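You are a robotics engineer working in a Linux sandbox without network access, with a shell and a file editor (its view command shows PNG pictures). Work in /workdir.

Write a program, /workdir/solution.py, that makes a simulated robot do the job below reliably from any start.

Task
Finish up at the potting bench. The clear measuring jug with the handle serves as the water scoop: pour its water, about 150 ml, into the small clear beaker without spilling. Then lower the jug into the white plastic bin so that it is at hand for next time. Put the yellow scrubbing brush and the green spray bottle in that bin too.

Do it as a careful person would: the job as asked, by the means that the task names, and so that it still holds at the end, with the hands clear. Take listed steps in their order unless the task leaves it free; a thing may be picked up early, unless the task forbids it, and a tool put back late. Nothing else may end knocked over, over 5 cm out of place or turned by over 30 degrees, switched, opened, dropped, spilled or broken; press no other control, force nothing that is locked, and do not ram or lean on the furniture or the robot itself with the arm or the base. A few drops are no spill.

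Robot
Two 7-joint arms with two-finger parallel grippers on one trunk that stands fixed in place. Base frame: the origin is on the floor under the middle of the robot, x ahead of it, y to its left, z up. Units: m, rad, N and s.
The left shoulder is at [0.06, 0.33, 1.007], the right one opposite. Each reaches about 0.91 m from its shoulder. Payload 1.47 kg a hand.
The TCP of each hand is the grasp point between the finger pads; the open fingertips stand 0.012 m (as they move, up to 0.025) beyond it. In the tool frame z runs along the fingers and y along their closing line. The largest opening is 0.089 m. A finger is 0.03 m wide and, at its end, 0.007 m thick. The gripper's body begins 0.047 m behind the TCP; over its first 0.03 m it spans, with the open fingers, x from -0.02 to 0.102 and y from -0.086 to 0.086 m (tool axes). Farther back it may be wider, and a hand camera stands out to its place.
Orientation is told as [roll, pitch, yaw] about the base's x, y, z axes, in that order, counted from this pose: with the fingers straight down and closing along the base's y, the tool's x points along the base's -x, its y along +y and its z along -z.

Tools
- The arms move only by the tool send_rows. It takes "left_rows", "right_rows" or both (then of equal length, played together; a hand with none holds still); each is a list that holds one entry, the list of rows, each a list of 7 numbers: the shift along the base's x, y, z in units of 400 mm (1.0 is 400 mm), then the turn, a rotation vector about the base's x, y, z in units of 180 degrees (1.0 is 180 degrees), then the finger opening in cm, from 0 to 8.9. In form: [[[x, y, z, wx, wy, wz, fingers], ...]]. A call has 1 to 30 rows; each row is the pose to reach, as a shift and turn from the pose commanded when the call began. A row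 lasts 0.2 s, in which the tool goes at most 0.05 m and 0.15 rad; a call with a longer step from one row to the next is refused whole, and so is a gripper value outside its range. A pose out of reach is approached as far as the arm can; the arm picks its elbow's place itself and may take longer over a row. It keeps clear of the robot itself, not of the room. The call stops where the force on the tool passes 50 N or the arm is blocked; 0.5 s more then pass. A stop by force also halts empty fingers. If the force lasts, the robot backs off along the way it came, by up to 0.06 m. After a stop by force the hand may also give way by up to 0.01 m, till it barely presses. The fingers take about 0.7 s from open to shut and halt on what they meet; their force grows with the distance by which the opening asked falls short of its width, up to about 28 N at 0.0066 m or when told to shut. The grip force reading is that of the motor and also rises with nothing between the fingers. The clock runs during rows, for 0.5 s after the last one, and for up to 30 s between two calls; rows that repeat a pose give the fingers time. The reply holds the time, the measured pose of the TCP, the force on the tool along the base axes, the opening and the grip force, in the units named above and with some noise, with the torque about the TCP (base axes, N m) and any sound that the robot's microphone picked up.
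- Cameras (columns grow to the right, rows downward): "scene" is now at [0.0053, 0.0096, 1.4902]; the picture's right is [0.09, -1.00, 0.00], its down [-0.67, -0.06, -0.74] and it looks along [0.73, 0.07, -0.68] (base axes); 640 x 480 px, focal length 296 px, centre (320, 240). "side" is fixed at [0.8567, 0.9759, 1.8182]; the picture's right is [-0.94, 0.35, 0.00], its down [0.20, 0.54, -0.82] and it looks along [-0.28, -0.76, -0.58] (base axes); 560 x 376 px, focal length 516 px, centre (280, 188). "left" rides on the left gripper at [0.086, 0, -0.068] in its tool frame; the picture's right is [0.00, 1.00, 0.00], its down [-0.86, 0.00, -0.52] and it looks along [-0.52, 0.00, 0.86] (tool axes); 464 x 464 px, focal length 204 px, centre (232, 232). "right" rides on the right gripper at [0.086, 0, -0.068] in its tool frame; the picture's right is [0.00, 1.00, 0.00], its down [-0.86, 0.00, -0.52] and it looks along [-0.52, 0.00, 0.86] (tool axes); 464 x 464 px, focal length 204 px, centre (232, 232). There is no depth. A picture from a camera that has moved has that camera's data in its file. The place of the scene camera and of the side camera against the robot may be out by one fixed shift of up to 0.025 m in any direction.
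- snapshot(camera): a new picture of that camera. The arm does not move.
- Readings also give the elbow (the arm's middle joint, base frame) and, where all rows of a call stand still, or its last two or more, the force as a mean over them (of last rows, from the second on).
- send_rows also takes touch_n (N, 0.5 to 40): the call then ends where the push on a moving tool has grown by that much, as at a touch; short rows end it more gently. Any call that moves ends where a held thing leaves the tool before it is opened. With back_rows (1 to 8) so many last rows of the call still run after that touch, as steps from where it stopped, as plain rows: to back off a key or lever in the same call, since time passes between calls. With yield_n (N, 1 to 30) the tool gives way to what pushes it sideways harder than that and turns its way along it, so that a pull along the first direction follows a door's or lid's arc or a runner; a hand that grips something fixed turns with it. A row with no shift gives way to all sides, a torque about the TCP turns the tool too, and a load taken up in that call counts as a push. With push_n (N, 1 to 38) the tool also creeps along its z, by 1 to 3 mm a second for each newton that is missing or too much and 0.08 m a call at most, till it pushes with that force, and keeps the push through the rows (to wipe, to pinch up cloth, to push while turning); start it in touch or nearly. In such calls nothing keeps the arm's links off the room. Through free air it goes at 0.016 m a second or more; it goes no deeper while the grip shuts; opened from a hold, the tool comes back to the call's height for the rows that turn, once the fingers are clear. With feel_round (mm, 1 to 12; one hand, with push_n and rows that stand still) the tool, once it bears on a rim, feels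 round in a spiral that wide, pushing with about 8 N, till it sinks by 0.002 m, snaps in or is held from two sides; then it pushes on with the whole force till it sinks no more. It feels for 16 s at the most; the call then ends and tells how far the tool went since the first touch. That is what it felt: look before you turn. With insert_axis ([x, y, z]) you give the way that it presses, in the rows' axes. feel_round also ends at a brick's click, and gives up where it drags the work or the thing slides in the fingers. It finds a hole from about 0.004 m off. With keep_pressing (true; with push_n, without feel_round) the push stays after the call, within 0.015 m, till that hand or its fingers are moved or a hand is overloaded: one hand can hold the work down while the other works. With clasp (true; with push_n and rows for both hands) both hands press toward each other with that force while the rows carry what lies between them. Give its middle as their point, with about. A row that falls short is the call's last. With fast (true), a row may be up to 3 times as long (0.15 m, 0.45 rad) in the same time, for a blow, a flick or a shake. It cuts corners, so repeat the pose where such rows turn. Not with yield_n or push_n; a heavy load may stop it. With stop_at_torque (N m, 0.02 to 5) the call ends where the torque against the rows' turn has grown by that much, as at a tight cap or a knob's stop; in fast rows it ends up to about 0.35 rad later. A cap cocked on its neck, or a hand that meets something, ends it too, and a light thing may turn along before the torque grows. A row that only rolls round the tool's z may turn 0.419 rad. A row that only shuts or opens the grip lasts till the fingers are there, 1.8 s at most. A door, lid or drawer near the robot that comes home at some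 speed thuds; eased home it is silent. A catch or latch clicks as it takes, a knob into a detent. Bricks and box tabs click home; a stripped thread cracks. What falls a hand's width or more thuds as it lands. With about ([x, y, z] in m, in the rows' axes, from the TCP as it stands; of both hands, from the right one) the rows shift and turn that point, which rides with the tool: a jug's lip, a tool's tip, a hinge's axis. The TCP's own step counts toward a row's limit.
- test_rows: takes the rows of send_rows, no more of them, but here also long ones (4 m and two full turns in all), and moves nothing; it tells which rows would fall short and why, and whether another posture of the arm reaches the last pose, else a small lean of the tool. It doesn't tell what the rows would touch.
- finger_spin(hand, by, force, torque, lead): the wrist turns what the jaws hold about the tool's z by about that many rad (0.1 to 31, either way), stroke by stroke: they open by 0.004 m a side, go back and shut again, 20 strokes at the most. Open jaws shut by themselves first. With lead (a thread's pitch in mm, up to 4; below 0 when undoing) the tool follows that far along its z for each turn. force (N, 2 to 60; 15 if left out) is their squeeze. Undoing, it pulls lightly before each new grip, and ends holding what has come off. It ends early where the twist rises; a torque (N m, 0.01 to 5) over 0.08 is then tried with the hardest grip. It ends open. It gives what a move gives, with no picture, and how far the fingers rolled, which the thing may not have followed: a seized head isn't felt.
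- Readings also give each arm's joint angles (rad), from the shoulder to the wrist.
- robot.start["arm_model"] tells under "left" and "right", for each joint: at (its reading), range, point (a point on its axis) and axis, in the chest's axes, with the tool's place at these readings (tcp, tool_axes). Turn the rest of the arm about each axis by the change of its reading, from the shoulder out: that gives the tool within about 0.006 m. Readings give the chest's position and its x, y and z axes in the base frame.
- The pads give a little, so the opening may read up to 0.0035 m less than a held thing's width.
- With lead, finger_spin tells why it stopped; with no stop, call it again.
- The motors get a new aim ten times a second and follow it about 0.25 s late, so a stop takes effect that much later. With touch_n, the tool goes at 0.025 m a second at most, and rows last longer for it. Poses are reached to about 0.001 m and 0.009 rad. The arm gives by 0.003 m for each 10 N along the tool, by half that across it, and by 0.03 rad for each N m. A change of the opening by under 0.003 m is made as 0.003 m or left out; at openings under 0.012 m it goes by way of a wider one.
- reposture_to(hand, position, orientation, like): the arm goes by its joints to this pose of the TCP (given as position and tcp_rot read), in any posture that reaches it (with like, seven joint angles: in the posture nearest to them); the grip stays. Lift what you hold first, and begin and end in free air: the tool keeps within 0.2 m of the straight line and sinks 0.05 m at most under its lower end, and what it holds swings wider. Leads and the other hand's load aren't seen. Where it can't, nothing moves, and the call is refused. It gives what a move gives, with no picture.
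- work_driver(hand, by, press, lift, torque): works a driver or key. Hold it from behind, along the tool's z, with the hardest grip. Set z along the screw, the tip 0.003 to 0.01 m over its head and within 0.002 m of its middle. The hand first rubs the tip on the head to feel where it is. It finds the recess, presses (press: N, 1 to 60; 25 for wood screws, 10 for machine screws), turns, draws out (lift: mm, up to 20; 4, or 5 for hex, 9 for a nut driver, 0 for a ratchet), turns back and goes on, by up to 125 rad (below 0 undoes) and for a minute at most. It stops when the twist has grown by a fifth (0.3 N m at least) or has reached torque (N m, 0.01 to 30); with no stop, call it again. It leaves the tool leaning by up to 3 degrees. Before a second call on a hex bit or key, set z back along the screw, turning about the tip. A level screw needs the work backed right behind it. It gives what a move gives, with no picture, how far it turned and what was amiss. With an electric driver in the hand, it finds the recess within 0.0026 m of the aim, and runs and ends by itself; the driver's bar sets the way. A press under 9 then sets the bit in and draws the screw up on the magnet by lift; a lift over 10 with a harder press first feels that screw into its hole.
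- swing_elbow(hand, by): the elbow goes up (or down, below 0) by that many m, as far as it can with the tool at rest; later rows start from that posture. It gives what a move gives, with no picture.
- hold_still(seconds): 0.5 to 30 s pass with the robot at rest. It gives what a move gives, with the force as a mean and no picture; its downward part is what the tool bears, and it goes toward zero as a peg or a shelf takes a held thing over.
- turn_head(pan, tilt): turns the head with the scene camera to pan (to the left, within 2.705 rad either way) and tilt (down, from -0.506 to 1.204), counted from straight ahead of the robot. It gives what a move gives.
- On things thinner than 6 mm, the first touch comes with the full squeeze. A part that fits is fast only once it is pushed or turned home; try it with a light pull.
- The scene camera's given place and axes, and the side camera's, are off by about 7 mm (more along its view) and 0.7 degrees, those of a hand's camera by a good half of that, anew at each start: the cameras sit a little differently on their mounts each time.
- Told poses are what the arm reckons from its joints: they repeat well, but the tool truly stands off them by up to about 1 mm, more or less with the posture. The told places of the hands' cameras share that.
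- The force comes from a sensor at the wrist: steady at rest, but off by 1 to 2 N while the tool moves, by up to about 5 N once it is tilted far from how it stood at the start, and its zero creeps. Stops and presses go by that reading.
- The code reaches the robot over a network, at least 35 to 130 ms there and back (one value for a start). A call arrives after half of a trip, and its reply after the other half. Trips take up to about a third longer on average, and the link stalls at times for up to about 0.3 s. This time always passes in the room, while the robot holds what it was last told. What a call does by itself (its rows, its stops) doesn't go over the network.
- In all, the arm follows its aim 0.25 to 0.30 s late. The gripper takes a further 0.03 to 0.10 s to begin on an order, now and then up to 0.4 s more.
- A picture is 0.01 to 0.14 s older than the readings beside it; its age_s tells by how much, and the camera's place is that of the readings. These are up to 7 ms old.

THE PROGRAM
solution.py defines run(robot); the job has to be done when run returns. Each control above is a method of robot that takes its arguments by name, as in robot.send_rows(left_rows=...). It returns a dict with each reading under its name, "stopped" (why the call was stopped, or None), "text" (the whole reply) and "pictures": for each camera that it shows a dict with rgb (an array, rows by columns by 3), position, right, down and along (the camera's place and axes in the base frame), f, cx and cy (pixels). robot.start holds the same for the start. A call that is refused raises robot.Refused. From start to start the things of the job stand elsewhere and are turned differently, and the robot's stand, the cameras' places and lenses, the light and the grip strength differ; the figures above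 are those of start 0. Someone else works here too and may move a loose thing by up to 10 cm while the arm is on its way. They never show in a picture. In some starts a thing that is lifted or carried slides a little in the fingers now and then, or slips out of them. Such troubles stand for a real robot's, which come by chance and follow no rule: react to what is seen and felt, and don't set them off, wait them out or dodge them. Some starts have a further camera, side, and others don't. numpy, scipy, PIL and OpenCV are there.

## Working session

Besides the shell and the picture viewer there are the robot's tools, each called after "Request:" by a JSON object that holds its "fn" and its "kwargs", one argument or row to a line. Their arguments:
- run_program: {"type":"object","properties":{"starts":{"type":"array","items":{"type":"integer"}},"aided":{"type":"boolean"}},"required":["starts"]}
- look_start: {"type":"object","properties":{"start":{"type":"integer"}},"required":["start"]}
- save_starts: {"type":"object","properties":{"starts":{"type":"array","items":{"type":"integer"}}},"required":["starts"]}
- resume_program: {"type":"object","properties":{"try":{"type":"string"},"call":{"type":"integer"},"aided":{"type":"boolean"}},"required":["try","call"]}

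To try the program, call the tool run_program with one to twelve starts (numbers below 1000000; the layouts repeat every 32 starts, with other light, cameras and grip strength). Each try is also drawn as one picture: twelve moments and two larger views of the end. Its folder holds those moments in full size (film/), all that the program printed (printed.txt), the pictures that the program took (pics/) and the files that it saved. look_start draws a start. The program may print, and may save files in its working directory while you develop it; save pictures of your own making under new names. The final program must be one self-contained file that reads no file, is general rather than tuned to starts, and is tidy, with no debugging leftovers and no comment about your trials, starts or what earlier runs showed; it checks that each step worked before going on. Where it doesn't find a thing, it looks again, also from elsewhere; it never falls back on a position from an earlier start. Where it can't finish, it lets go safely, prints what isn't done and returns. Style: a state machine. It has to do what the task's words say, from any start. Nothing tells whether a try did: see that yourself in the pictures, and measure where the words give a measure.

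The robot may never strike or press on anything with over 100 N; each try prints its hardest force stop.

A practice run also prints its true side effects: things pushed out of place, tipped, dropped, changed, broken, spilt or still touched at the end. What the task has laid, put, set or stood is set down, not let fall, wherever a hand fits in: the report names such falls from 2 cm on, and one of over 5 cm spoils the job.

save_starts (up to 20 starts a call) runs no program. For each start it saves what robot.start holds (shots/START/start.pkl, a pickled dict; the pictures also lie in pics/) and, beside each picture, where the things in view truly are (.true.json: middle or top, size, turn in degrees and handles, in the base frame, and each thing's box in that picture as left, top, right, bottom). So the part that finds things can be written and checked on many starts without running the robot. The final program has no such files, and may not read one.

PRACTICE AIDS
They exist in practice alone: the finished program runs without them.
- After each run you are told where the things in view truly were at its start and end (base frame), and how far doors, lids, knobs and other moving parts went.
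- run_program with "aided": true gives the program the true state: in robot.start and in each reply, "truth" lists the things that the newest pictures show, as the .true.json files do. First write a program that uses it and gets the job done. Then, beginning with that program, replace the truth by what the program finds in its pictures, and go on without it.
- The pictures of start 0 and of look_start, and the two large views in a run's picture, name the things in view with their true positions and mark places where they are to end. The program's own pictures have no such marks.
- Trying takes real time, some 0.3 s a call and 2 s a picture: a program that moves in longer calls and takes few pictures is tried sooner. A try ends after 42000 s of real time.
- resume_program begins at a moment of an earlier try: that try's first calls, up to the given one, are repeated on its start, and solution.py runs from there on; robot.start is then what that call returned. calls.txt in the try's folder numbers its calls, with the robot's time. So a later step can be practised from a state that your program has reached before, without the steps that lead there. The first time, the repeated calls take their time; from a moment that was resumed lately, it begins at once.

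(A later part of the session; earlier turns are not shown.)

```bash
cd /workdir && cat src/d_eyes.py
```

```text
# ---------------------------------------------------------------- pictures

# Shades as log(red / green) and log(blue / green), less those of the bench's wood. Gloss makes them paler.
SHADES = {"wood": [(0.03, -0.07), (-0.06, 0.1)], "wall": [(-0.45, 0.07)], "white": [(-0.34, 0.35)],
          "yellow": [(-0.19, -0.48), (-0.23, -0.25), (-0.26, -0.05)], "green": [(-0.97, -0.25), (-0.62, -0.2)],
          "orange": [(0.1, -0.55), (0.14, -1.0), (0.14, -1.5)]}
PALE = {"white": ("white",), "printed": ("white", "yellow", "green", "orange")}
USUAL_WOOD = np.float32([0.43, -0.47, 4.65])


def sample(image, pixels):
    """The image's values at pixel positions (..., 2); zero outside it."""
    flat = pixels.reshape(-1, 2).astype(np.float32)
    values = cv2.remap(image, np.resize(flat, (len(flat) // 1000 + 1, 1000, 2)), None, cv2.INTER_LINEAR)
    return values.reshape((-1,) + image.shape[2:])[:len(flat)].reshape(pixels.shape[:-1] + image.shape[2:])


def blurred(image, blur):
    return cv2.GaussianBlur(image, (0, 0), blur)


def slope(image, blur):
    return (0.5 + 0.5 * blur) * np.dstack(np.gradient(blurred(image, blur))[::-1])


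def fill(image, pixels, value):
    corners = np.round(8 * np.clip(pixels, -3000, 3000)).astype(np.int32)
    cv2.fillConvexPoly(image, cv2.convexHull(corners), value, cv2.LINE_8, 3)


def across(pixels, within):
    """Unit steps in the picture across a curve (..., points, 2), away from a pixel within it."""
    along = np.gradient(pixels, axis=-2)
    normal = along[..., ::-1] * (1, -1) / (length(along)[..., None] + 1e-9)
    return normal * np.sign(np.sum(normal * (pixels - within), -1, keepdims=True))


def bench_grid(xs, ys, z=BENCH):
    return np.stack(np.broadcast_arrays(xs[:, None], ys, z), -1)


def hand_parts(opening):
    """Convex parts that cover the fingers, their links and the gripper's body in a picture."""
    y, tip = opening / 2, finger_tip(opening)
    finger = [(y - 0.0005, tip), (y + 0.009, tip), (y - 0.0005, tip - 0.04), (y + 0.013, tip - 0.04)]
    link = [(y - 0.0005, tip - 0.033), (y + 0.015, tip - 0.033), (y / 2 + 0.002, -0.055), (0.06, -0.055)]
    parts = [np.array([(x, side * y, z) for x in (-0.0165, 0.0165) for y, z in outline])
             for side in (-1, 1) for outline in (finger, link)]
    return parts + [combinations((-0.03, 0.022), (-0.07, 0.07), (-0.06, -0.045)).T]


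@dataclass
class Camera:
    """What has been learnt about a camera."""
    offset: np.ndarray = field(default_factory=lambda: np.zeros(3))     # from its told place, in its own axes
    wood: np.ndarray = None                                             # how it sees the bench


class View:
    """One picture. For a hand's camera, hand is the tool's pose and the opening of the fingers."""

    def __init__(self, picture, camera, hand=None):
        self.camera, self.hand = camera, hand
        self.axes = np.stack([picture[key] for key in ("right", "down", "along")], 1)
        self.told_position = picture["position"]
        self.focal, self.centre = picture["f"], np.array([picture["cx"], picture["cy"]]) - 0.5
        self.size = picture["rgb"].shape[1::-1]
        red, green, blue = np.moveaxis(np.log(blurred(picture["rgb"].astype(np.float32), 0.6) + 4), -1, 0)
        colours = np.dstack([red - green, blue - green, green])
        self.wood = self.wood_in(colours) if camera.wood is None else camera.wood
        self.colours = colours - self.wood
        red, blue, green = np.moveaxis(self.colours, -1, 0)
        self.apart = {name: np.min([np.hypot(red - a, blue - b) for a, b in shades], 0)
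                      for name, shades in SHADES.items()}
        speckle = np.uint8(np.minimum(1000 * length(slope(blue + green, 0.7)), 255))
        self.calm = 1 / (1 + (cv2.medianBlur(speckle, 19)[..., None] / np.float32(20)) ** 2)

    @property
    def position(self):
        return self.told_position + self.axes @ self.camera.offset

    def wood_in(self, colours):
        seen = sample(colours, self.project(bench_grid(np.arange(0.4, 0.9, 0.01), np.arange(-0.6, 0.6, 0.01))))
        seen = seen[(np.abs(seen - USUAL_WOOD) < (0.3, 0.35, 0.7)).all(-1)]
        return np.median(seen, 0) if len(seen) > 200 else USUAL_WOOD

    def project(self, points):
        local = (points - self.position) @ self.axes
        return self.centre + self.focal * local[..., :2] / np.maximum(local[..., 2:], 0.01)

    def mask(self, bodies):
        """1 where the convex bodies (sets of points) show."""
        image = np.zeros(self.size[::-1], np.float32)
        for points in bodies:
            points = points[(points - self.position) @ self.axes[:, 2] > 0.01]
            if len(points) > 2:
                fill(image, self.project(points), 1)
        return image


def remembered(method):
    """Keeps what the method returns in the memory of its object."""
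    def recall(self, key):
        if key not in self.memory:
            self.memory[key] = method(self, key)
        return self.memory[key]
    return recall


class Sight:
    """A view made ready for one search: blind where known things are in the way."""

    def __init__(self, view, world=None, name=None):
        self.view, self.project = view, view.project
        self.memory = {}
        things = {other: pose for other, pose in (world.things if world else {}).items() if other != name}
        covers = [carry_points(things[other], part) for other in things.keys() - {"bin"}
                  for _, part in SHAPES[other].parts]
        if view.hand:
            covers += [carry_points(view.hand[0], part) for part in hand_parts(view.hand[1])]
        self.open = 1 - view.mask(covers)
        self.plain = 1.0       # zero before a pale background
        if world:
            ys = np.arange(world.right_end, 1.0, 0.04)
            top = bench_grid(np.arange(world.front, world.wall, 0.04), ys).reshape(-1, 3)
            wall = combinations([world.wall], ys - 0.3, np.linspace(BENCH - 0.1, BENCH + 0.2, 8)).T
            self.plain = view.mask([top, wall])
            if "bin" in things:
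                self.plain *= 1 - view.mask([carry_points(things["bin"], SHAPES["bin"].points)])

    @remembered
    def evidence(self, colour):
        """Per pixel: 1 for that colour, -1 for the background, and less for what may stand in front."""
        apart, names = self.view.apart, PALE.get(colour, (colour,))
        near, others = (np.min([apart[name] for name in apart if (name in names) == own], 0) for own in (True, False))
        own = np.clip(2 * (others - near) / (others + near), -1, 1)
        background = np.minimum(apart["wood"], apart["wall"]) <= others
        evidence = np.where(background | (own > 0), own, 0.3 * own) * self.open
        return np.minimum(evidence, self.plain) if colour in PALE else evidence

    @remembered
    def slopes(self, blur):
        """Per pixel, two vectors of length up to 1: toward more veil of clear plastic, and toward the darker.

        A clear wall makes what is behind it greyer; it lightens what is dark and dims what is light.
        """
        def level(vectors, noise):
            return vectors / np.sqrt(blurred(np.sum(vectors ** 2, -1), blur) + noise ** 2)[..., None]

        (red, blue, green), calm = np.moveaxis(self.view.colours, -1, 0), self.view.calm
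        way = np.tanh((0.6 - blurred(blue + green, 3)) / 0.2)[..., None]
        slopes = np.dstack([level(slope(blue - red, blur) + 0.7 * way * calm * slope(blue + green, blur), 0.03),
                            level(-calm * slope(green, blur), 0.02)])
        return slopes * cv2.erode(self.open, np.ones((5, 5)))[..., None]


# ---------------------------------------------------------------- how well poses fit a picture

COARSE, MIDDLING, FINE = 0.003, 0.0012, 0.0006      # how far an edge may be off and still count, in m


class Coloured:
    """The look of an opaque thing: the colours within its outline."""
    round, tries, enough, least_seen = False, 36, 0.4, 40

    def __init__(self, parts):
        self.colours = list(dict.fromkeys(colour for colour, _ in parts))
        self.parts = [corners for _, corners in parts]
        self.labels = [1 + self.colours.index(colour) for colour, _ in parts]
        self.middles = np.array([corners.mean(0) for corners in self.parts])
        self.weights = [{"white": 0.5, "printed": 0.3}.get(colour, 1.0) for colour in self.colours]
        self.spots = [hull_points([0.8 * part + 0.2 * part.mean(0) for own, part in parts if own == colour],
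                                  24 // len(self.colours)) for colour in self.colours]

    def rough(self, sight, poses):
        return sum(weight * sample(sight.evidence(colour), sight.project(carry_points(poses, spots))).sum(1)
                   for colour, weight, spots in zip(self.colours, self.weights, self.spots))

    def fit(self, sight, poses, _):
        """For each pose: the evidence for it, and how much there could be."""
        sums = np.zeros((len(poses), 2))
        pixels = [sight.project(carry_points(poses, part)) for part in self.parts]
        far_to_near = np.argsort(-length(carry_points(poses, self.middles) - sight.view.position))
        low = np.clip(np.hstack(pixels).min(1), 0, sight.view.size).astype(int)
        high = np.clip(np.hstack(pixels).max(1) + 2, 0, sight.view.size).astype(int)
        for k in np.flatnonzero((high > low).all(1)):
            labels = np.zeros((high[k] - low[k])[::-1], np.uint8)
            for part in far_to_near[k]:
                fill(labels, pixels[part][k] - low[k], self.labels[part])
            for label, (colour, weight) in enumerate(zip(self.colours, self.weights), 1):
                seen = sight.evidence(colour)[low[k, 1]:high[k, 1], low[k, 0]:high[k, 0]][labels == label]
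                sums[k] += weight * seen.sum(), weight * np.abs(seen).sum()
        return sums


@dataclass
class Curve:
    """A line that shows on a clear thing."""
    points: np.ndarray
    within: float              # the height of a point on the thing's axis that lies on its inner side
    outer: float               # the weight of the edge on its outer side,
    inner: float = 0.0         # and of that on its inner side, if it is a ridge
    half_width: float = 0.0    # of the ridge
    breadth: float = 0.0       # of a flat strap, along y
    dark: bool = False         # a dark line, and not a veil
    upright: bool = False      # only there while the thing is upright


class Clear:
    """The look of a clear, round vessel: its edges."""
    round, tries, enough, least_seen = True, 150, 0.27, 30

    def __init__(self, foot, rim, height, side_weight, curves):
        self.foot, self.flare, self.height = foot, (rim - foot) / height, height
        self.curves, self.side_weight = curves, side_weight

    def sides(self, sight, poses):
        """The two lines along which the wall turns away from the camera."""
        x, y, z = carry_points(invert(poses), sight.view.position[None])[:, 0].T
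        heights = self.height * np.linspace(0.2, 0.9, 6)
        radii = self.foot + self.flare * heights
        grazing = np.arccos(np.clip((self.foot + self.flare * z) / np.hypot(x, y), -1, 1))[:, None]
        for angle in np.arctan2(y, x)[:, None] + [-grazing, grazing]:
            points = np.stack(np.broadcast_arrays(radii * np.cos(angle), radii * np.sin(angle), heights), -1)
            yield Curve(points, self.height / 2, self.side_weight * (grazing > 0))

    def rough(self, sight, poses):
        return self.fit(sight, poses, COARSE)[:, 0]

    def fit(self, sight, poses, leeway):
        """For each pose: the evidence for it, and how much there could be."""
        view = sight.view
        distance = length(carry_points(poses, np.array([[0, 0, self.height]])).mean((0, 1)) - view.position)
        blur = 0.7 * 1.7 ** round(np.log(np.clip(leeway * view.focal / distance / 0.7, 1, 14)) / np.log(1.7))
        sums = np.zeros((len(poses), 2))
        for curve in [*self.curves, *self.sides(sight, poses)]:
            if curve.upright and tilt_of(poses).mean() > rad(15):
                continue
            points = carry_points(poses, curve.points)
            pixels = view.project(points)
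            normal = across(pixels, view.project(carry_points(poses, np.array([[0, 0, curve.within]]))))
            reach = np.hypot(0.9 + 0.6 * blur, curve.half_width * view.focal / length(points - view.position))
            if curve.breadth:
                edge = view.project(carry_points(poses, curve.points + (0, curve.breadth / 2, 0)))
                reach = np.maximum(reach, np.abs(np.sum((edge - pixels) * normal, -1)))
            edges = [(reach, -curve.outer), (-reach, curve.inner)] if curve.inner else [(0 * reach, -curve.outer)]
            for step, weight in edges:
                seen = sample(sight.slopes(blur), pixels + step[..., None] * normal)
                sums[:, 0] += (weight * np.sum((seen[..., 2:] if curve.dark else seen[..., :2]) * normal, -1)).sum(1)
            sums[:, 1] += (abs(curve.outer + curve.inner) * sample(sight.open, pixels)).sum(1)
        return sums


LOOKS = {name: Coloured(shape.parts) for name, shape in SHAPES.items() if shape.parts}
LOOKS["jug"] = Clear(JUG_FOOT, JUG_RIM, JUG_HEIGHT, 0.5, [
    Curve(line(jug_rim(), 0.008) - (0, 0, 0.001), JUG_HEIGHT, 1.0, 0.6, 0.0014),
    Curve(line(JUG_HANDLE, 0.01), 0.07, 1.0, 1.0, 0.004, breadth=0.02),
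    Curve(ring(0.0, JUG_FOOT, count=20), 0.0, 0.5),
    Curve(ring(0.026, 0.0502, count=20), 0.026, 0.8, upright=True)])      # the water
LOOKS["beaker"] = Clear(0.034, 0.034, BEAKER_HEIGHT, 1.0, [
    Curve(ring(BEAKER_HEIGHT - 0.001, 0.034, count=30), BEAKER_HEIGHT, 1.0, 1.0, 0.0008, dark=True),
    Curve(ring(0.0, 0.034, count=16), 0.0, 0.7)])
# Before the white of the bin the jug is too faint to be searched for, but it can be measured where it was put.
JUG_IN_BIN = Clear(JUG_FOOT, JUG_RIM, JUG_HEIGHT, 0.5, [
    Curve(line(jug_rim(), 0.008) - (0, 0, 0.001), JUG_HEIGHT, 1.0),
    Curve(ring(0.004, 0.047, count=30), 0.004, -1.0)])


# ---------------------------------------------------------------- finding things

# How a held thing may move: downward, across the pads and along their closing line in m, and about the tool's axes
# in rad. A slide counts if it fits the picture better by so many per cent. What is caught by the fingers also tilts.
STILL = np.array([0.0022, 0.0003, 0.0001, 0.0034, 0.016, 0.0034])
SLIDES = {"jug": (np.array([0.01, 0.0015, 0.0003, 0.015, 0.07, 0.015]), 5),
          "brush": (np.array([0.025, 0.003, 0.0003, 0.015, 0.03, 0.015]), 4),
          "bottle": (np.array([0.01, 0.0015, 0.0003, 0.015, 0.015, 0.015]), 6),
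          "caught": (np.array([0.02, 0.005, 0.0015, 0.06, 0.5, 0.25]), 10)}


def search(score, spread, rounds, count):
    """The offsets from zero, of about this spread, with the highest score (cross-entropy search)."""
    dice = np.random.default_rng(0)
    best = middle = np.zeros(len(spread))
    scatter = np.diag(np.square(spread))
    for _ in range(rounds):
        tries = np.vstack([best, middle, dice.multivariate_normal(middle, scatter, count)])
        elite = tries[np.argsort(-score(tries), kind="stable")[:count // 6]]
        best, scatter = elite[0], 0.3 * scatter + 0.7 * (elite - middle).T @ (elite - middle) / len(elite)
        middle = elite.mean(0)
    return best


def mount_offset(views):
    """How far a hand's camera is off its told place, from the outline of the open, black fingertips."""
    def contrast(offsets):
        total = -2 * np.sum((offsets / 0.02) ** 2, 1)
        for view, side in itertools.product(views, (-1, 1)):
            (tool, opening), bright = view.hand, np.exp(view.colours[..., 2])
            y, tip = opening / 2 + 0.0005, 0.0105
            outline = line([(0.015, y + 0.007, -0.004), (0.015, y + 0.007, tip), (0.015, y, tip), (-0.015, y, tip),
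                            (-0.015, y, -0.012)], 0.0015)
            points = carry_points(tool, np.vstack([outline, (0.005, y + 0.003, 0.0)]) * (1, side, 1))
            pixels = view.project(points - (offsets @ view.axes.T)[:, None])
            edge, normal = pixels[:, :-1], across(pixels[:, :-1], pixels[:, -1:])
            for reach in (1.0, 3.5):
                step = sample(bright, edge + reach * normal) - sample(bright, edge - reach * normal)
                total += np.tanh(step).sum(1) * (sample(bright, pixels[:, -1]) < 0.5)
        return total
    return search(contrast, (0.003, 0.003, 0.004), 16, 200)


def motions(offsets):
    return shift(*offsets[:, :3].T) @ turn(offsets[:, 3:])


def grid(xs, ys, yaws=(0.0,)):
    x, y, yaw = combinations(xs, ys, yaws)
    return place(x, y, BENCH, yaw)


class Finder:
    """Fits one thing to a set of views."""

    def __init__(self, name, views, world, look=None):
        self.name, self.shape, self.look, self.world = name, SHAPES[name], look or LOOKS[name], world
        self.sights = [Sight(view, world, name) for view in views]

    def score(self, poses, leeway=FINE):
        return sum(self.look.fit(sight, poses, leeway)[:, 0] for sight in self.sights)

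    def sums(self, pose, count=2):
        """The evidence for the pose, and how much there could be, in so many views that show it best."""
        sums = np.array([self.look.fit(sight, pose[None], FINE)[0] for sight in self.sights])
        return sums[np.argsort(-sums[:, 0])[:count]].sum(0)

    def quality(self, pose):
        """The share of the possible evidence. One view will do if the thing is hidden in the others."""
        one, two = (evidence / max(possible, self.look.least_seen)
                    for evidence, possible in (self.sums(pose, 1), self.sums(pose)))
        return max(0.85 * one, two)

    def shows(self, pose):
        return self.quality(pose) > self.look.enough

    def nudged(self, pose, offsets):
        """The pose shifted, and turned about the thing's middle, by each of the offsets (count, 6)."""
        middle = shift(*self.shape.middle[0])
        return advance(pose @ middle, offsets[:, :3], offsets[:, 3:]) @ invert(middle)

    def settle(self, pose, distance, leeway, rounds):
        """The best pose about this far from the given one. A standing thing stays on its foot."""
        fallen, span = has_fallen(pose), np.ptp(self.shape.points[:, 0])
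        spread = distance * np.array([1, 1, 0.3 * fallen, 6 * fallen, 6 * fallen, 2.5 / span])
        worth = 0.0005 * self.sums(pose)[1]

        def score(offsets):
            return self.score(self.nudged(pose, offsets), leeway) - worth * length(offsets / (spread + 1e-9))

        return self.nudged(pose, search(score, spread, rounds * (1 + fallen), self.look.tries)[None])[0]

    def near(self, pose):
        return self.settle(self.settle(pose, 0.005, MIDDLING, 5), 0.002, FINE, 6)

    def likeliest(self, poses, count):
        scores = np.concatenate([sum(self.look.rough(sight, part) for sight in self.sights)
                                 for part in np.array_split(poses, len(poses) // 2000 + 1)])
        return poses[np.argsort(-scores)[:count]]

    def among(self, low, high, attitude=np.eye(4)):
        """The best pose with this attitude, turned any way, between two corners of a patch of the bench."""
        low = np.maximum(low, (self.world.front, self.world.right_end))
        high = np.maximum(np.minimum(high, (self.world.wall, 1.0)), low + 0.01)
        if self.look.round and tilt_of(attitude) == 0:
            spots = self.likeliest(grid(*map(np.arange, low, high, (0.006, 0.006))), 80)
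            spots = spots[:, None] @ shift(*combinations(*[np.linspace(-0.003, 0.003, 5)] * 2))
            closest = self.score(spots.reshape(-1, 4, 4)).reshape(len(spots), -1).argmax(1)
            poses = (spots[range(len(spots)), closest, None] @ turn_z(rad(np.arange(0, 360, 10)))).reshape(-1, 4, 4)
        else:
            poses = grid(*map(np.arange, low, high, (0.018, 0.018)), rad(np.arange(0, 360, 20))) @ attitude
        poses = self.likeliest(poses, 200)
        poses = poses[np.argsort(-self.score(poses, MIDDLING))]
        tries = []
        while len(poses) and len(tries) < 4:
            tries.append(self.settle(poses[0], 0.005, MIDDLING, 4))
            move, spin = difference(poses[0], poses)
            poses = poses[(length(move) > (0.012 if self.look.round else 0.03)) | (length(spin) > 0.5)]
        return self.near(tries[np.argmax(self.score(np.array(tries)))])

    def around(self, pose, reach=0.13):
        """The thing where it was, unless it clearly fits better somewhere close by. None if it doesn't show."""
        here = self.near(pose)
        middle = carry_points(pose, self.shape.middle)[0, :2]
        attitudes = self.shape.lying() if has_fallen(pose) else [np.eye(4)]
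        there = self.better(here, [self.among(middle - reach, middle + reach, attitude) for attitude in attitudes])
        return there if self.shows(there) else None

    def anywhere(self, may_lie, unless=None):
        """The best pose on the whole bench, unless the given one is about as good. None if it doesn't show."""
        attitudes, leftmost = ([np.eye(4), *self.shape.lying()], 0.9) if may_lie else ([np.eye(4)], 0.7)
        poses = [] if unless is None else [unless]
        poses += [self.among((-1, -1), (2, leftmost), attitude) for attitude in attitudes]
        pose = self.better(poses[0], poses[1:])
        return pose if self.shows(pose) else None

    def better(self, pose, rivals):
        """The best of the rivals if it is clearly better than the pose, else the pose."""
        scores = [self.score(each[None])[0] for each in (pose, *rivals)]
        scores[0] += 0.08 * abs(scores[0])
        return (pose, *rivals)[np.argmax(scores)]

    def as_seen(self, tool, hold):
        """The hold as the hand's camera sees it. At this short range it differs a little from the true one."""
        play = np.repeat([0.0015, 0.02], 3)
        worth = 0.01 * self.sums(tool @ invert(hold))[1]

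        def score(offsets, leeway):
            strain = np.sum((offsets / play) ** 2, 1)
            return self.score(tool @ motions(offsets) @ invert(hold), leeway) - worth * strain

        rough = search(lambda offsets: score(offsets, MIDDLING), play, 6, self.look.tries)
        fine = rough + search(lambda more: score(rough + more, FINE), play / 2, 8, self.look.tries)
        return hold @ invert(motions(fine[None])[0])

    def slide(self, tool, seen, catches):
        """How the thing has moved in the tool's frame since it was seen: not at all, unless that shows clearly."""
        loose, clear_gain = SLIDES["caught" if catches else self.name]
        worth = 0.01 * self.sums(tool @ invert(seen))[1]
        down = -tool[2, :3] * (1, 0, 1) / (length(tool[2, [0, 2]]) + 1e-9)
        ways = np.array([down, np.cross(down, (0, 1, 0)), (0, 1, 0)])

        def slides(offsets):
            return motions(np.c_[offsets[:, :3] @ ways, offsets[:, 3:]])

        def score(offsets, play=loose, leeway=FINE):
            strain = np.sum((offsets / play) ** 2, 1) + (np.minimum(offsets[:, 0], 0) / 0.002) ** 2
            return self.score(tool @ slides(offsets) @ invert(seen), leeway) - worth * strain

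        def close_in(offsets, spread, play=loose, leeway=FINE):
            return offsets + search(lambda more: score(offsets + more, play, leeway), spread * play, 8, self.look.tries)

        same = close_in(np.zeros(6), 0.45, STILL)
        firsts = same, close_in(same, 1.0, leeway=COARSE)
        others = np.array([close_in(close_in(first, 0.3, leeway=MIDDLING), 0.15) for first in firsts])
        gains = score(others) - score(same[None])
        best = slides(others)[np.argmax(gains)]
        return best if gains.max() > clear_gain * worth and self.shows(tool @ best @ invert(seen)) else np.eye(4)


def find_bench(views):
    """The bench's front edge and right end, from where wood shows at its height."""
    xs, ys = np.arange(0.15, 1.15, 0.004), np.arange(-1.0, 0.6, 0.01)
    wood = sum(sample(Sight(view).evidence("wood"), view.project(bench_grid(xs, ys))) for view in views)
    deep = round(BENCH_DEPTH / 0.004)
    first = np.argmax(np.convolve(wood[:, ys > -0.5].sum(1), np.ones(deep), "valid"))
    end = np.argmin(np.cumsum(wood[first:first + deep].sum(0)))
    return xs[first], min(ys[end], -0.5)


def find_clutter(views, world):
    """Low boxes over the patches of the bench where no wood shows and no known thing is."""
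    xs, ys = np.arange(world.front + 0.02, world.wall - 0.02, 0.01), np.arange(world.right_end + 0.03, 0.9, 0.01)
    seen = []
    for view in views:
        known = view.mask([carry_points(pose, SHAPES[name].points) for name, pose in world.things.items()])
        evidence = Sight(view).evidence("wood") * (1 - cv2.dilate(known, np.ones((7, 7))))
        seen.append(sample(evidence, view.project(bench_grid(xs, ys))))
    covered = (np.min(seen, 0) < -0.1) & (np.max(seen, 0) < 0.5)
    patches, _ = ndimage.label(ndimage.binary_opening(ndimage.binary_closing(covered), np.ones((5, 5))))
    return [box_solid((xs[x][0] - 0.025, ys[y][0] - 0.025, BENCH), (xs[x][-1] + 0.025, ys[y][-1] + 0.025, BENCH + 0.04))
            for x, y in ndimage.find_objects(patches)]


def scene_offset(view, world):
    """How far the head's camera is off its told place, from the things that the hands' cameras have found."""
    finders = [Finder(name, [view], world) for name in world.things]
    possible = [max(finder.sums(world.things[finder.name])[1], finder.look.least_seen) for finder in finders]

    def score(offsets):
        back = shift(*-(offsets @ view.axes.T).T)
        return sum(finder.score(back @ world.things[finder.name], MIDDLING) / most
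                   for finder, most in zip(finders, possible))
    return view.camera.offset + search(score, (0.012, 0.012, 0.012), 12, 48)


class Eyes:
    """The hands' cameras and the head's."""

    def __init__(self, body):
        self.body = body
        self.cameras = {name: Camera() for name in (*HANDS, "scene")}
        self.first_views = [self.view_of(hand, body.readings["pictures"][hand]) for hand in HANDS]
        self.overview = None      # the hands' first views of the whole bench

    def view_of(self, name, picture):
        hand = (self.body.tool(name), self.body.width(name)) if name in HANDS else None
        return View(picture, self.cameras[name], hand)

    def look(self, *names):
        """New pictures of these cameras, or of all."""
        return [self.view_of(name, self.body.picture(name)) for name in names or self.cameras]

    def get_bearings(self, views):
        """Learns from a picture of each camera how it sees and sits, and returns a first map of the bench."""
        *self.overview, scene_view = views
        for view in views:
            view.camera.wood = view.wood
        for view, first_view in zip(self.overview, self.first_views):
            view.camera.offset = mount_offset([view, first_view])
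        world = World(*find_bench(self.overview), {}, [])
        for name in SHAPES:
            pose = Finder(name, self.overview, world).anywhere(may_lie=False)
            if pose is not None:
                world = world.moved(name, pose)
        if world.things:
            scene_view.camera.offset = scene_offset(scene_view, world)
        return world

    def with_clutter(self, world):
        return replace(world, clutter=find_clutter(self.overview, world))
```

```bash
cd /workdir && cat src/c_plan.py src/e_body.py
```

```text
# ---------------------------------------------------------------- ways to grip

@dataclass
class Grip:
    tool: np.ndarray       # the tool's pose in the thing's frame
    way_out: np.ndarray    # the direction, in the thing's frame, from which the hand comes
    opening: float         # of the fingers, before and after
    width: float           # what they read when shut on it
    cost: float
    catches: bool          # whether the thing, if it slides, comes to rest on the fingers
    high_cost: float       # what comes on top if the thing is to be lifted over the bin's rim with it

    def backed_off(self, distance):
        return shift(*self.way_out * distance) @ self.tool

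    def leaving(self, hold):
        """The open hand's way out. To get from under what rests on it, it first goes back to where it gripped."""
        first = self.tool if self.catches else hold
        return np.array([first, shift(*self.way_out * HOVER) @ first])


def make_grip(tool, opening, width, cost, rise=0.0, catches=False, high_cost=0.0):
    way_out = (0, 0, rise) - tool[:3, 2]
    return Grip(tool, way_out / length(way_out), opening, width, cost, catches, high_cost)


def jug_grip(around, lean, side, cost):
    """A deep pinch of the wall. It holds far more twist than a pinch of the narrow handle."""
    depth = 0.111 + 0.023 * lean
    at = shift(0.048 + 0.066 * depth, side * 0.0065 * np.sin(lean), depth)
    tool = turn_z(around) @ at @ turn_y(rad(5)) @ turn_z(side * np.pi / 2) @ turn_y(lean) @ FINGERS_DOWN
    return make_grip(tool, 0.044, 0.007, cost, rise=0.7)


def pouring_grips():
    """Beside the handle, leaning toward the spout, so that the hand's camera has the lip in view."""
    return [jug_grip(-side * rad(around), rad(lean), side, 0.01 * abs(around - 75) + 0.02 * abs(lean - 30))
            for side in (-1, 1) for around in (50, 75, 100) for lean in (25, 35, 45)]


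def jug_grips():
    return [jug_grip(rad(way * around), rad(lean), side, 0.01 * abs(lean - 25))
            for way in (-1, 1) for around in (45, 80, 115) for side in (-1, 1) for lean in (5, 25, 45)]


def brush_grips():
    """By its handle, or by the edge of its block if it lies on its side."""
    grips = []
    for end, lean, roll in itertools.product((0, np.pi), (-15, 0, 15, 30, 45), (0, -18, 18)):
        tool = place(-0.006, 0, 0.070, end) @ turn_x(rad(roll)) @ turn_y(rad(lean)) @ FINGERS_DOWN
        grips.append(make_grip(tool, HALF_OPEN, 0.0255, 0.015 * abs(lean - 10) + 0.15 * abs(roll), rise=0.5))
    for side, end, lean in itertools.product((-1, 1), (0, np.pi), (0, 20, 40)):
        edge = shift(-0.005, side * 0.026, 0.017) @ turn_x(-side * rad(95))
        grips.append(make_grip(edge @ turn_z(end) @ turn_y(rad(lean)) @ FINGERS_DOWN, 0.06, 0.036, 2.0))
    return grips


def bottle_grips():
    """By the collar, where the head catches on the fingers if it slides, or by the head. All spare the trigger."""
    grips = []
    angles = [(25, 78), (45, 78), *itertools.product((65, 85, 100), (66, 78))]
    for side, (around, lean) in itertools.product((-1, 1), angles):
        height = 0.152 - 0.0006 * (78 - lean)
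        tool = place(0, 0, height, side * rad(around)) @ turn_y(rad(lean)) @ FINGERS_DOWN @ shift(z=-0.01)
        cost = 0.015 * around + 0.1 * max(around - 85, 0) + 0.05 * (78 - lean)
        grips.append(make_grip(tool, HALF_OPEN if around < 50 else 0.046, 0.032, cost, catches=True))
    for end, lean in itertools.product((0, np.pi), rad([-15, 0, 20, 40, 55, 70, 82])):
        x, z = -0.018 * np.sin(lean) * bool(end), 0.184 + 0.025 * np.cos(lean) + 0.015 * abs(np.sin(lean))
        tool = place(x, 0, z, end) @ turn_y(lean) @ FINGERS_DOWN
        grips.append(make_grip(tool, HALF_OPEN, 0.024, 3.5, rise=0.3, high_cost=16.0))
    return grips


def raising_grips():
    """For a bottle that lies on its side: by the collar, with the fingertips just clear of the bench."""
    return [make_grip(place(0, 0, 0.157, side * np.pi / 2) @ turn_y(rad(lean)) @ FINGERS_DOWN @ shift(z=-back),
                      0.046, 0.032, 0.05 * abs(90 - lean))
            for side in (-1, 1) for lean, back in ((90, 0.012), (76, 0.015), (103, 0.013))]


# ---------------------------------------------------------------- planning

HOVER, CLOSE_BY = 0.13, 0.06      # how far from its grip the hand stops to look
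FARTHEST_BACK = -0.75             # of the shoulder's second joint, in a posture that is reached by the joints
USUAL_COST, REGRIP_COST, LYING_COST = 5.0, 8.0, 14.0      # of stowing a thing, and what comes on top
FAILED_COST = 2.5                 # of a grip, for each time that it has come to nothing
EASY_REACH = 0.60                 # from a shoulder, for a thing that lies on the bench
LAST_DROP = 0.035                 # how far over its spot a thing is when it starts straight down
# Heights of a carried thing's foot over the bench, each with its cost.
OVER_BENCH = ((0.045, 0.0), (0.125, 2.5))
OVER_RIM = ((0.122, 2.2), (0.142, 0.7), (0.185, 1.1))
# The lip during the pour: the jug's tilt in degrees, how far short of the beaker's middle, how high over its rim.
POUR_PATH = np.array([(20, 0.05, 0.085), (45, 0.028, 0.042), (62, 0.016, 0.019), (78, 0.016, 0.012),
                      (100, 0.012, 0.012)])
POUR_PATH[:, 0] = rad(POUR_PATH[:, 0])


def pouring_pose(beaker, heading, extra, tilt):
    """The jug's pose at a tilt. Its handle points along the heading; the lip is raised by the extra height."""
    back, up = (np.interp(tilt, POUR_PATH[:, 0], POUR_PATH[:, i]) for i in (1, 2))
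    over = place(beaker[0, 3], beaker[1, 3], BENCH + BEAKER_HEIGHT + extra, heading)
    return over @ shift(back, 0, up) @ turn_y(-tilt) @ shift(*-JUG_LIP)


def gap_cost(gap):
    return 5 * np.maximum(1 - gap / 0.03, 0) ** 2


def cell_of(poses, size=0.03):
    """A number that is the same for poses close together."""
    return (np.round(poses[:, :2, 3] / size) @ (1000, 10) + np.round(yaw_of(poses) / rad(60))).astype(int)


class Plans:
    """Alternatives that are played through together: arrays with one entry for each."""

    def __init__(self, **columns):
        self.__dict__.update(columns)

    def __len__(self):
        return len(self.cost)

    def __getitem__(self, index):
        return Plans(**{name: column[index] for name, column in vars(self).items()})

    def branch(self, **options):
        """Each alternative once with each of the options."""
        count = len(next(iter(options.values())))
        out = self[np.repeat(np.arange(len(self)), count)]
        vars(out).update({name: np.asarray(values)[np.tile(np.arange(count), len(self))]
                          for name, values in options.items()})
        return out

    def best(self, count, kinds=None, guess=0.0):
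        """The cheapest ones, but spread over the kinds."""
        cost = self.cost + guess
        order = np.argsort(cost)
        if kinds is not None:
            seen = {}
            rank = [next(seen.setdefault(kind, itertools.count())) for kind in kinds[order].tolist()]
            order = order[np.argsort(cost[order] + 0.7 * np.array(rank), kind="stable")]
        return self[order[:count]]


class Planner:
    """Plays moves through for one arm and one thing, in a world with the other arm at rest.

    A tight planner is content with narrower gaps, and tries more grips.
    """

    def __init__(self, arm, world, other_arm, name=None, tight=False):
        self.arm, self.world, self.name = arm, world, name
        self.margin, self.breadth = (0.002, 4) if tight else (0.006, 1)
        self.around = world.obstacles(without=name) + other_arm + [arm.column()]
        self.room = self.around + [world.bench()] + arm.trunk()
        self.elbow_room = world.obstacles(without=name) + [world.bench()]
        self.target = solids_at(name, world.things[name]) if name in world.things else []

    def hand_gap(self, tools, solids):
        return clearance(carry_points(tools, HAND_BALLS[:, :3]), HAND_BALLS[:, 3], solids)

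    def gap(self, joints, grip=None, standing=False):
        """The least gap to the room, of the arm and of the thing held with the grip."""
        tool, links = self.arm.balls(joints)
        gap = np.min([self.hand_gap(tool, self.room),
                      clearance(links, LINK_RADII, self.room + (self.target if standing else [])),
                      clearance(links[:, -1:], ELBOW_REACH, self.elbow_room)], 0)
        if grip is not None:
            gap = np.minimum(gap, clearance(carry_points(tool @ invert(grip), SHAPES[self.name].points), 0.0,
                                            self.around))
        return gap

    def stretch(self, tools):
        """How far the arm must stretch at the least for these poses: 0 at ease, 1 at its full length."""
        wrist = tools[..., :3, 3] - 0.247 * tools[..., :3, 2] - self.arm.shoulder
        along = np.sum(wrist * tools[..., :3, 2], -1)
        across = np.sqrt(np.maximum(np.sum(wrist ** 2, -1) - along ** 2, 0))
        return np.maximum(np.hypot(along, across - 0.076) - 0.55, 0) / 0.095

    def play(self, plans, route, holding=False, standing=False):
        """Follows each route (alternatives, poses, 4, 4) in straight lines; keeps and prices those that work."""
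        good = self.stretch(route).max(1) < 1
        plans, route = plans[good], route[good]
        if not len(plans):
            return plans
        joints, grips = plans.joints.copy(), plans.grip if holding else None
        first_gap = self.gap(joints, grips, standing)
        least_gap = np.minimum(self.margin, first_gap - 0.002)     # what starts out closer may not get closer still
        least_room = np.minimum(0.07, self.arm.joint_room(joints) - 0.02)
        gap, room, travel = np.full(len(plans), 1.0), np.full(len(plans), 1.0), np.zeros(len(plans))
        route = np.concatenate([self.arm.forward(joints)[0][:, None], route], 1)
        alive = np.ones(len(plans), bool)
        for leg in range(route.shape[1] - 1):
            move, spin = difference(route[:, leg], route[:, leg + 1])
            steps = np.ceil(np.maximum(length(move) / 0.02, length(spin) / 0.12) + 1e-6)
            for step in range(1, int(steps.max()) + 1):
                now = np.flatnonzero(alive & (steps >= step))
                if not len(now):
                    break
                share = (step / steps[now])[:, None]
                target = advance(route[now, leg], share * move[now], share * spin[now])
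                change, _ = self.arm.correction(joints[now], target)
                rest, error = self.arm.correction(joints[now] + change, target)
                joints[now] += change + rest
                travel[now] += length(change)
                gap[now] = np.minimum(gap[now], self.gap(joints[now], grips[now] if holding else None, standing))
                room[now] = np.minimum(room[now], self.arm.joint_room(joints[now]))
                alive[now] = ((error < 0.008) & (np.abs(change).max(1) < 0.45) & (gap[now] > least_gap[now])
                              & (room[now] > least_room[now]))
        plans.joints = joints
        plans.cost = plans.cost + 0.15 * travel + gap_cost(gap) + 4 * np.maximum(1 - room / 0.4, 0) ** 2
        return plans[alive]

    def swing_gap(self, start, end):
        """The least gap on the way from postures to postures by the joints."""
        share = np.linspace(0, 1, 25)[1:, None, None]
        joints = (start + share * (end - start)).reshape(-1, 7)
        gap = np.minimum(self.gap(joints, standing=True), self.hand_gap(self.arm.forward(joints)[0], self.target))
        return gap.reshape(24, -1).min(0)

    def raised(self, joints):
        """The same postures with the shoulder drawn back, which lifts the hand."""
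        joints = joints.copy()
        joints[..., 1] = np.clip(FARTHEST_BACK, joints[..., 1] - 0.45, joints[..., 1])
        return joints

    def swings(self, start, ends):
        """For each end posture, the postures to pass on a clear way to it, or None."""
        start = np.tile(start, (len(ends), 1))
        ways = [None] * len(ends)
        for stops in ([], [self.raised(ends)], [self.raised(start), self.raised(ends)]):
            todo = np.flatnonzero([way is None for way in ways])
            if len(todo):
                chain = [posture[todo] for posture in [start, *stops, ends]]
                gap = np.min([self.swing_gap(a, b) for a, b in zip(chain, chain[1:])], 0)
                need = np.minimum(0.04, np.minimum(self.gap(chain[0], standing=True),
                                                   self.gap(chain[-1], standing=True)) - 0.005)
                for k in np.flatnonzero(gap > np.maximum(need, 0.0)):
                    ways[todo[k]] = [posture[k] for posture in chain[1:]]
        return ways

    def takes(self, grips, start, count=40):
        """Ways to come from the start posture and grip the thing where it stands."""
        pose, count = self.world.things[self.name], count * self.breadth
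        tools = np.array([grip.tool for grip in grips])
        index, joints = self.arm.postures(pose @ tools)
        plans = Plans(choice=index, grip=tools[index], joints=joints, gripping=joints.copy(),
                      cost=np.array([grip.cost for grip in grips])[index] + 0.2 * np.abs(joints[:, 2]))
        if len(plans):
            plans = plans[self.gap(joints, standing=True) > self.margin]
        hovers = pose @ np.array([grip.backed_off(HOVER) for grip in grips])
        plans = self.play(plans, hovers[plans.choice, None], standing=True)
        plans = plans[plans.joints[:, 1] > FARTHEST_BACK]
        plans = plans.best(2 * count, plans.choice)
        plans.hover, plans.joints = plans.joints, plans.gripping
        plans = plans[np.array([way is not None for way in self.swings(start, plans.hover)], bool)]
        plans.leaving = np.array([grip.leaving(grip.tool) for grip in grips])[plans.choice]
        return plans.best(count, plans.choice)

    def attitudes(self, start, goal, shares):
        """The thing's tilt on the way, without its yaw and with its lowest point at zero: (count, shares, 4, 4)."""
        first, last = (difference(turn_z(yaw_of(pose)), pose)[1][:, None] @ turn_z(yaw_of(pose))[:, :3, :3]
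                       * has_fallen(pose)[:, None, None] for pose in (start, goal))
        tilted = turn(first + shares[:, None] * (last - first))
        return shift(z=-SHAPES[self.name].lowest(tilted)) @ tilted

    def carries(self, plans, heights, shorts, count):
        """Adds the carry to each alternative's goal: up, over while turning either way round, and down.

        The high part may end short of the goal, which saves reach. The most promising are played through.
        """
        if not len(plans):
            return plans
        shares = np.linspace(0, 1, 4)
        plans.start = self.arm.forward(plans.joints)[0] @ invert(plans.grip)
        plans.tilted_grips = self.attitudes(plans.start, plans.goal, shares) @ plans.grip[:, None]
        level, short, long_way = combinations(range(len(heights)), shorts, (0, 1))
        height, height_cost = np.array(heights)[level.astype(int)].T
        plans = plans.branch(height=height, height_cost=height_cost, short=short, long_way=long_way > 0)
        swing = wrap(yaw_of(plans.goal) - yaw_of(plans.start))
        plans.swing = np.where(plans.long_way, swing - np.copysign(2 * np.pi, swing), swing)
        plans = plans[np.abs(plans.swing) < 4.5]
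        first, last = (plans.start @ plans.grip)[:, None, :2, 3], (plans.goal @ plans.grip)[:, None, :2, 3]
        outward = last - self.arm.shoulder[:2]
        last = last - plans.short[:, None, None] * outward / length(outward)[..., None]
        yaws = yaw_of(plans.start)[:, None] + shares * plans.swing[:, None]
        over = place(0, 0, BENCH + plans.height[:, None], yaws) @ plans.tilted_grips
        over[..., :2, 3] = first + shares[:, None] * (last - first)
        down = np.stack([shift(z=plans.last_drop) @ plans.goal, plans.goal], 1) @ plans.grip[:, None]
        plans.route = np.concatenate([over, down], 1)
        over_edge = self.world.front + 0.04 - (plans.route @ invert(plans.grip)[:, None])[..., 0, 3].min(1)
        plans.cost = plans.cost + plans.height_cost + 8 * plans.short + 30 * np.maximum(over_edge, 0)
        stretch = self.stretch(plans.route).max(1)
        guess = (0.4 * np.abs(plans.swing) + 3 * stretch ** 2)[stretch < 1]
        plans = plans[stretch < 1]
        plans = plans.best(count, plans.kind * 10 + np.round(50 * plans.height), guess)
        return self.play(plans, plans.route, holding=True)

    def hand_fits(self, plans, poses):
        """The alternatives in which hand, wrist and thing are clear and in reach with the thing at these poses."""
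        tools = poses @ plans.grip
        balls = np.vstack([HAND_BALLS, WRIST_BALLS])
        good = self.stretch(tools) < 1
        if good.any():
            good[good] = clearance(carry_points(tools[good], balls[:, :3]), balls[:, 3], self.room) > self.margin
        return good

    def thing_gap(self, poses):
        return clearance(carry_points(poses, SHAPES[self.name].points), 0.0, self.around)

    def pours(self, plans, count=8):
        """Adds the carry to the beaker and the pour, which ends where it began."""
        beaker = self.world.things["beaker"]
        heading, extra = combinations(rad(np.arange(0, 360, 15)), (0.0, 0.012))
        free = np.all([self.thing_gap(pouring_pose(beaker, heading, extra, tilt)) > 0.006
                       for tilt in POUR_PATH[:, 0]], 0)
        if not (free.any() and len(plans)):
            return plans[:0]
        plans = plans.branch(heading=heading[free], extra=extra[free], last_drop=np.zeros(free.sum()))
        plans.cost = plans.cost + 200 * plans.extra
        for tilt in POUR_PATH[::-1, 0]:
            plans.goal = pouring_pose(beaker, plans.heading, plans.extra, tilt)
            plans = plans[self.hand_fits(plans, plans.goal)]
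        plans.kind = plans.choice * 100 + np.round(plans.heading / rad(30))
        plans = self.carries(plans, OVER_BENCH, (0.0,), 1200)
        if not len(plans):
            return plans
        plans.at_beaker = plans.joints
        route = [pouring_pose(beaker, plans.heading, plans.extra, tilt) @ plans.grip for tilt in POUR_PATH[:, 0]]
        plans = self.play(plans, np.stack(route, 1), holding=True)
        plans.joints = plans.at_beaker
        return self.priced_to_the_bin(plans.best(count, plans.choice))

    def priced_to_the_bin(self, pours):
        """The pours, best first, with the cost of stowing the jug afterwards: at once, or after a new grip."""
        pours.number = np.arange(len(pours))
        stows, costs = self.stows(pours), pours.cost + REGRIP_COST
        if len(stows):
            np.minimum.at(costs, stows.number, stows.cost)
        pours.cost = costs
        return pours.best(len(pours))

    def sets_down(self, plans, spots, costs, heights, shorts):
        """Adds the carry to one of the spots (poses of the thing), and the way out of the open hand."""
        if not (len(plans) and len(spots)):
            return plans[:0]
        plans = plans.branch(goal=spots, spot_cost=costs, kind=cell_of(spots),
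                             last_drop=np.full(len(spots), LAST_DROP))
        plans.cost = plans.cost + plans.spot_cost
        plans = plans[self.hand_fits(plans, plans.goal)]
        plans = self.carries(plans.best(6000, plans.kind), heights, shorts, 1500)
        if not len(plans):
            return plans
        plans = self.play(plans, plans.goal[:, None] @ plans.leaving)
        return plans.best(200, plans.kind)

    def stows(self, plans):
        """Adds the carry to a free spot in the bin. Only what has fallen over may be laid there."""
        x, y, yaw = combinations(np.linspace(-0.11, 0.11, 15), np.linspace(-0.14, 0.14, 19), np.arange(12) * rad(30))
        spots = self.world.things["bin"] @ place(x, y, BIN_FLOOR, yaw)
        if has_fallen(self.world.things[self.name]):
            spots = np.vstack([spots] + [spots @ attitude for attitude in SHAPES[self.name].lying()])
        spots = spots[self.world.within_walls(self.name, spots)]
        spots = spots[self.thing_gap(spots) > self.margin + 0.006] if len(spots) else spots
        return self.sets_down(plans, spots, LYING_COST * has_fallen(spots), OVER_RIM, (0.0, 0.05))

    def stands_up(self, plans):
        """Adds the move that raises a lying thing to a stand, while its foot bears on the bench and may slide."""
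        pose, shares = self.world.things[self.name], np.linspace(0, 1, 9)[1:]
        x, y, swing = combinations((-0.24, -0.16, -0.08, 0, 0.08), np.linspace(-0.16, 0.16, 5),
                                   rad(np.arange(-150, 151, 30)))[..., None]
        paths = place(pose[0, 3] + shares * x, pose[1, 3] + shares * y, BENCH + BIN_FLOOR,
                      yaw_of(pose) + shares * swing) @ self.attitudes(pose[None], np.eye(4)[None], shares)
        effort = (8 * np.hypot(x, y) + 0.5 * np.abs(swing))[:, 0] + 25 * self.near_edge(paths[:, -1, :2, 3])
        plans = plans.branch(path=paths, goal=paths[:, -1], effort=effort)
        plans.cost, plans.route = plans.cost + plans.effort, plans.path @ plans.grip[:, None]
        plans = self.play(plans, plans.route, holding=True)
        return self.play(plans, plans.goal[:, None] @ plans.leaving) if len(plans) else plans

    def near_edge(self, spots):
        """By how much these spots (x, y) are too near the bench's edge for a thing that may topple."""
        return np.maximum(0.2 - np.min(spots - (self.world.front, self.world.right_end), 1), 0)

    def low_moves(self, plans):
        """Adds a straight carry close over the bench, to where a fall from higher up would do little harm."""
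        tool = self.arm.forward(plans.joints)[0][0]
        thing = tool @ invert(plans.grip[0])
        x, y = combinations(*[np.linspace(-0.24, 0.24, 17)] * 2)
        moves = shift(x, y, BENCH + OVER_BENCH[0][0] - SHAPES[self.name].lowest(thing))
        middles = carry_points(moves @ thing, SHAPES[self.name].middle)[:, 0, :2]
        on_beaker = 0.2 - length(middles - self.world.things.get("beaker", np.eye(4))[:2, 3])
        out_of_reach = length(np.abs(middles) - np.abs(self.arm.shoulder[:2])) - EASY_REACH
        plans = plans.branch(via=moves @ tool)
        harm = self.near_edge(middles) + np.maximum(on_beaker, 0) + np.maximum(out_of_reach, 0)
        plans.cost = plans.cost + 25 * harm + 4 * np.hypot(x, y)
        return self.play(plans, plans.via[:, None], holding=True).best(6)

    def shifts(self, plans, handy):
        """Adds the carry to a free spot on the bench, if possible near the handy place."""
        x, y, yaw = combinations(self.world.front + np.arange(0.08, 0.45, 0.04), np.arange(-0.44, 0.5, 0.04),
                                 rad(np.arange(0, 360, 30)))
        spots = place(x, y, BENCH, yaw)
        points = carry_points(spots, SHAPES[self.name].points)
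        gap = self.thing_gap(spots)
        on_bench = points[..., 0].min(1) > self.world.front + 0.01
        free = on_bench & (gap > 0.025) & ~self.world.within_walls(self.name, spots)
        costs = 12 * length(spots[:, :2, 3] - handy) + 30 * (0.06 - gap)
        return self.sets_down(plans, spots[free], costs[free], OVER_BENCH, (0.0,))


# ---------------------------------------------------------------- driving the robot

class Trouble(Exception):
    """A step did not go as it should."""


class Body:
    """The robot's controls, with the latest readings."""

    def __init__(self, robot):
        self.robot = robot
        self.readings = dict(robot.start)
        self.arms = {hand: Arm(robot.start, hand) for hand in HANDS}
        self.fingers = {hand: self.width(hand) for hand in HANDS}     # the opening last asked for

    def call(self, control, **arguments):
        try:
            reply = getattr(self.robot, control)(**arguments)
        except self.robot.Refused as refusal:
            raise Trouble(f"{control} was refused: {refusal}") from refusal
        self.readings.update(reply)
        return reply

    def tool(self, hand):
        pose = shift(*self.readings[hand + "_position"])
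        pose[:3, :3] = Rotation.from_euler("xyz", self.readings[hand + "_tcp_rot"]).as_matrix()
        return pose @ FINGERS_DOWN

    def joints(self, hand):
        return np.array(self.readings[hand + "_joint angles"])

    def width(self, hand):
        return self.readings[hand + "_width"]

    def load(self, hand):
        """The downward force on the hand at rest. Only differences at one attitude of the tool mean much."""
        return -self.call("hold_still", seconds=1.0)[hand + "_mean force"][2]

    def send(self, hand, poses, **options):
        """One call that leads through the poses, a row for each. Returns why it stopped, if it did."""
        move, spin = difference(self.tool(hand), np.array(poses))
        rows = np.c_[move / 0.4, spin / np.pi, np.full(len(poses), min(100 * self.fingers[hand], 8.9))]
        return self.call("send_rows", **{hand + "_rows": [rows.tolist()]}, **options)["stopped"]

    def rows_to(self, hand, route, pace, twist):
        poses, start = [], self.tool(hand)
        for end in route:
            move, spin = difference(start, end)
            count = int(max(length(move) / pace, length(spin) / twist)) + 1
            poses += [advance(start, move * k / count, spin * k / count) for k in range(1, count + 1)]
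            start = end
        return poses

    def follow(self, hand, route, pace=0.03, twist=0.1, **options):
        """Moves in straight lines through the route's poses. Pace (m) and twist (rad) are the steps of a row."""
        poses = self.rows_to(hand, route, pace, twist)
        for part in np.array_split(poses, -(-len(poses) // 29)):
            stopped = self.send(hand, self.rows_to(hand, part[:1], 0.045, 0.14)[-2:] + list(part[1:]), **options)
            if not stopped and has_moved(self.tool(hand), part[-1], 0.004, 0.04):
                stopped = self.send(hand, self.rows_to(hand, part[-1:], pace / 2, twist / 2)[:30], **options)
            if stopped:
                raise Trouble(f"the {hand} hand was stopped: {stopped}")
            if has_moved(self.tool(hand), part[-1], 0.012, 0.08):
                raise Trouble(f"the {hand} hand fell short")

    def lower_until_borne(self, hand, depth):
        """Goes straight down, gently, until something takes the load off the hand or stops it twice at one height."""
        hanging, lowest, last_touch = self.load(hand), shift(z=-depth) @ self.tool(hand), np.inf
        for _ in range(12):
            stopped = self.send(hand, self.rows_to(hand, [lowest], 0.002, 0.1)[:30], touch_n=3.5)
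            if stopped and "blocked" in stopped:
                break
            if stopped:
                self.send(hand, [shift(z=-0.0012) @ self.tool(hand)])
                if hanging - self.load(hand) > 1.5 or last_touch - self.tool(hand)[2, 3] < 0.0008:
                    return
                last_touch = self.tool(hand)[2, 3]
            if self.tool(hand)[2, 3] < lowest[2, 3] + 0.002:
                break
        raise Trouble(f"nothing took the load off the {hand} hand")

    def set_fingers(self, hand, opening):
        self.fingers[hand] = opening
        self.send(hand, [self.tool(hand)])
        self.call("hold_still", seconds=0.5)
        return self.width(hand)

    def swing(self, hand, joints):
        """Goes to a posture by the joints. A call that is refused, or ends in another posture, is repeated."""
        tool = self.arms[hand].forward(joints[None])[0][0]
        angles = Rotation.from_matrix((tool @ invert(FINGERS_DOWN))[:3, :3]).as_euler("xyz")
        for _ in range(3):
            with suppress(Trouble):
                reply = self.call("reposture_to", hand=hand, position=tool[:3, 3].tolist(),
                                  orientation=angles.tolist(), like=joints.tolist())
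                if reply["stopped"] or np.abs(self.joints(hand) - joints).max() < 0.5:
                    break
        if has_moved(self.tool(hand), tool, 0.015, 0.1):
            raise Trouble(f"the {hand} arm did not get to its posture")

    def picture(self, camera):
        return self.call("snapshot", camera=camera)["pictures"][camera]
```

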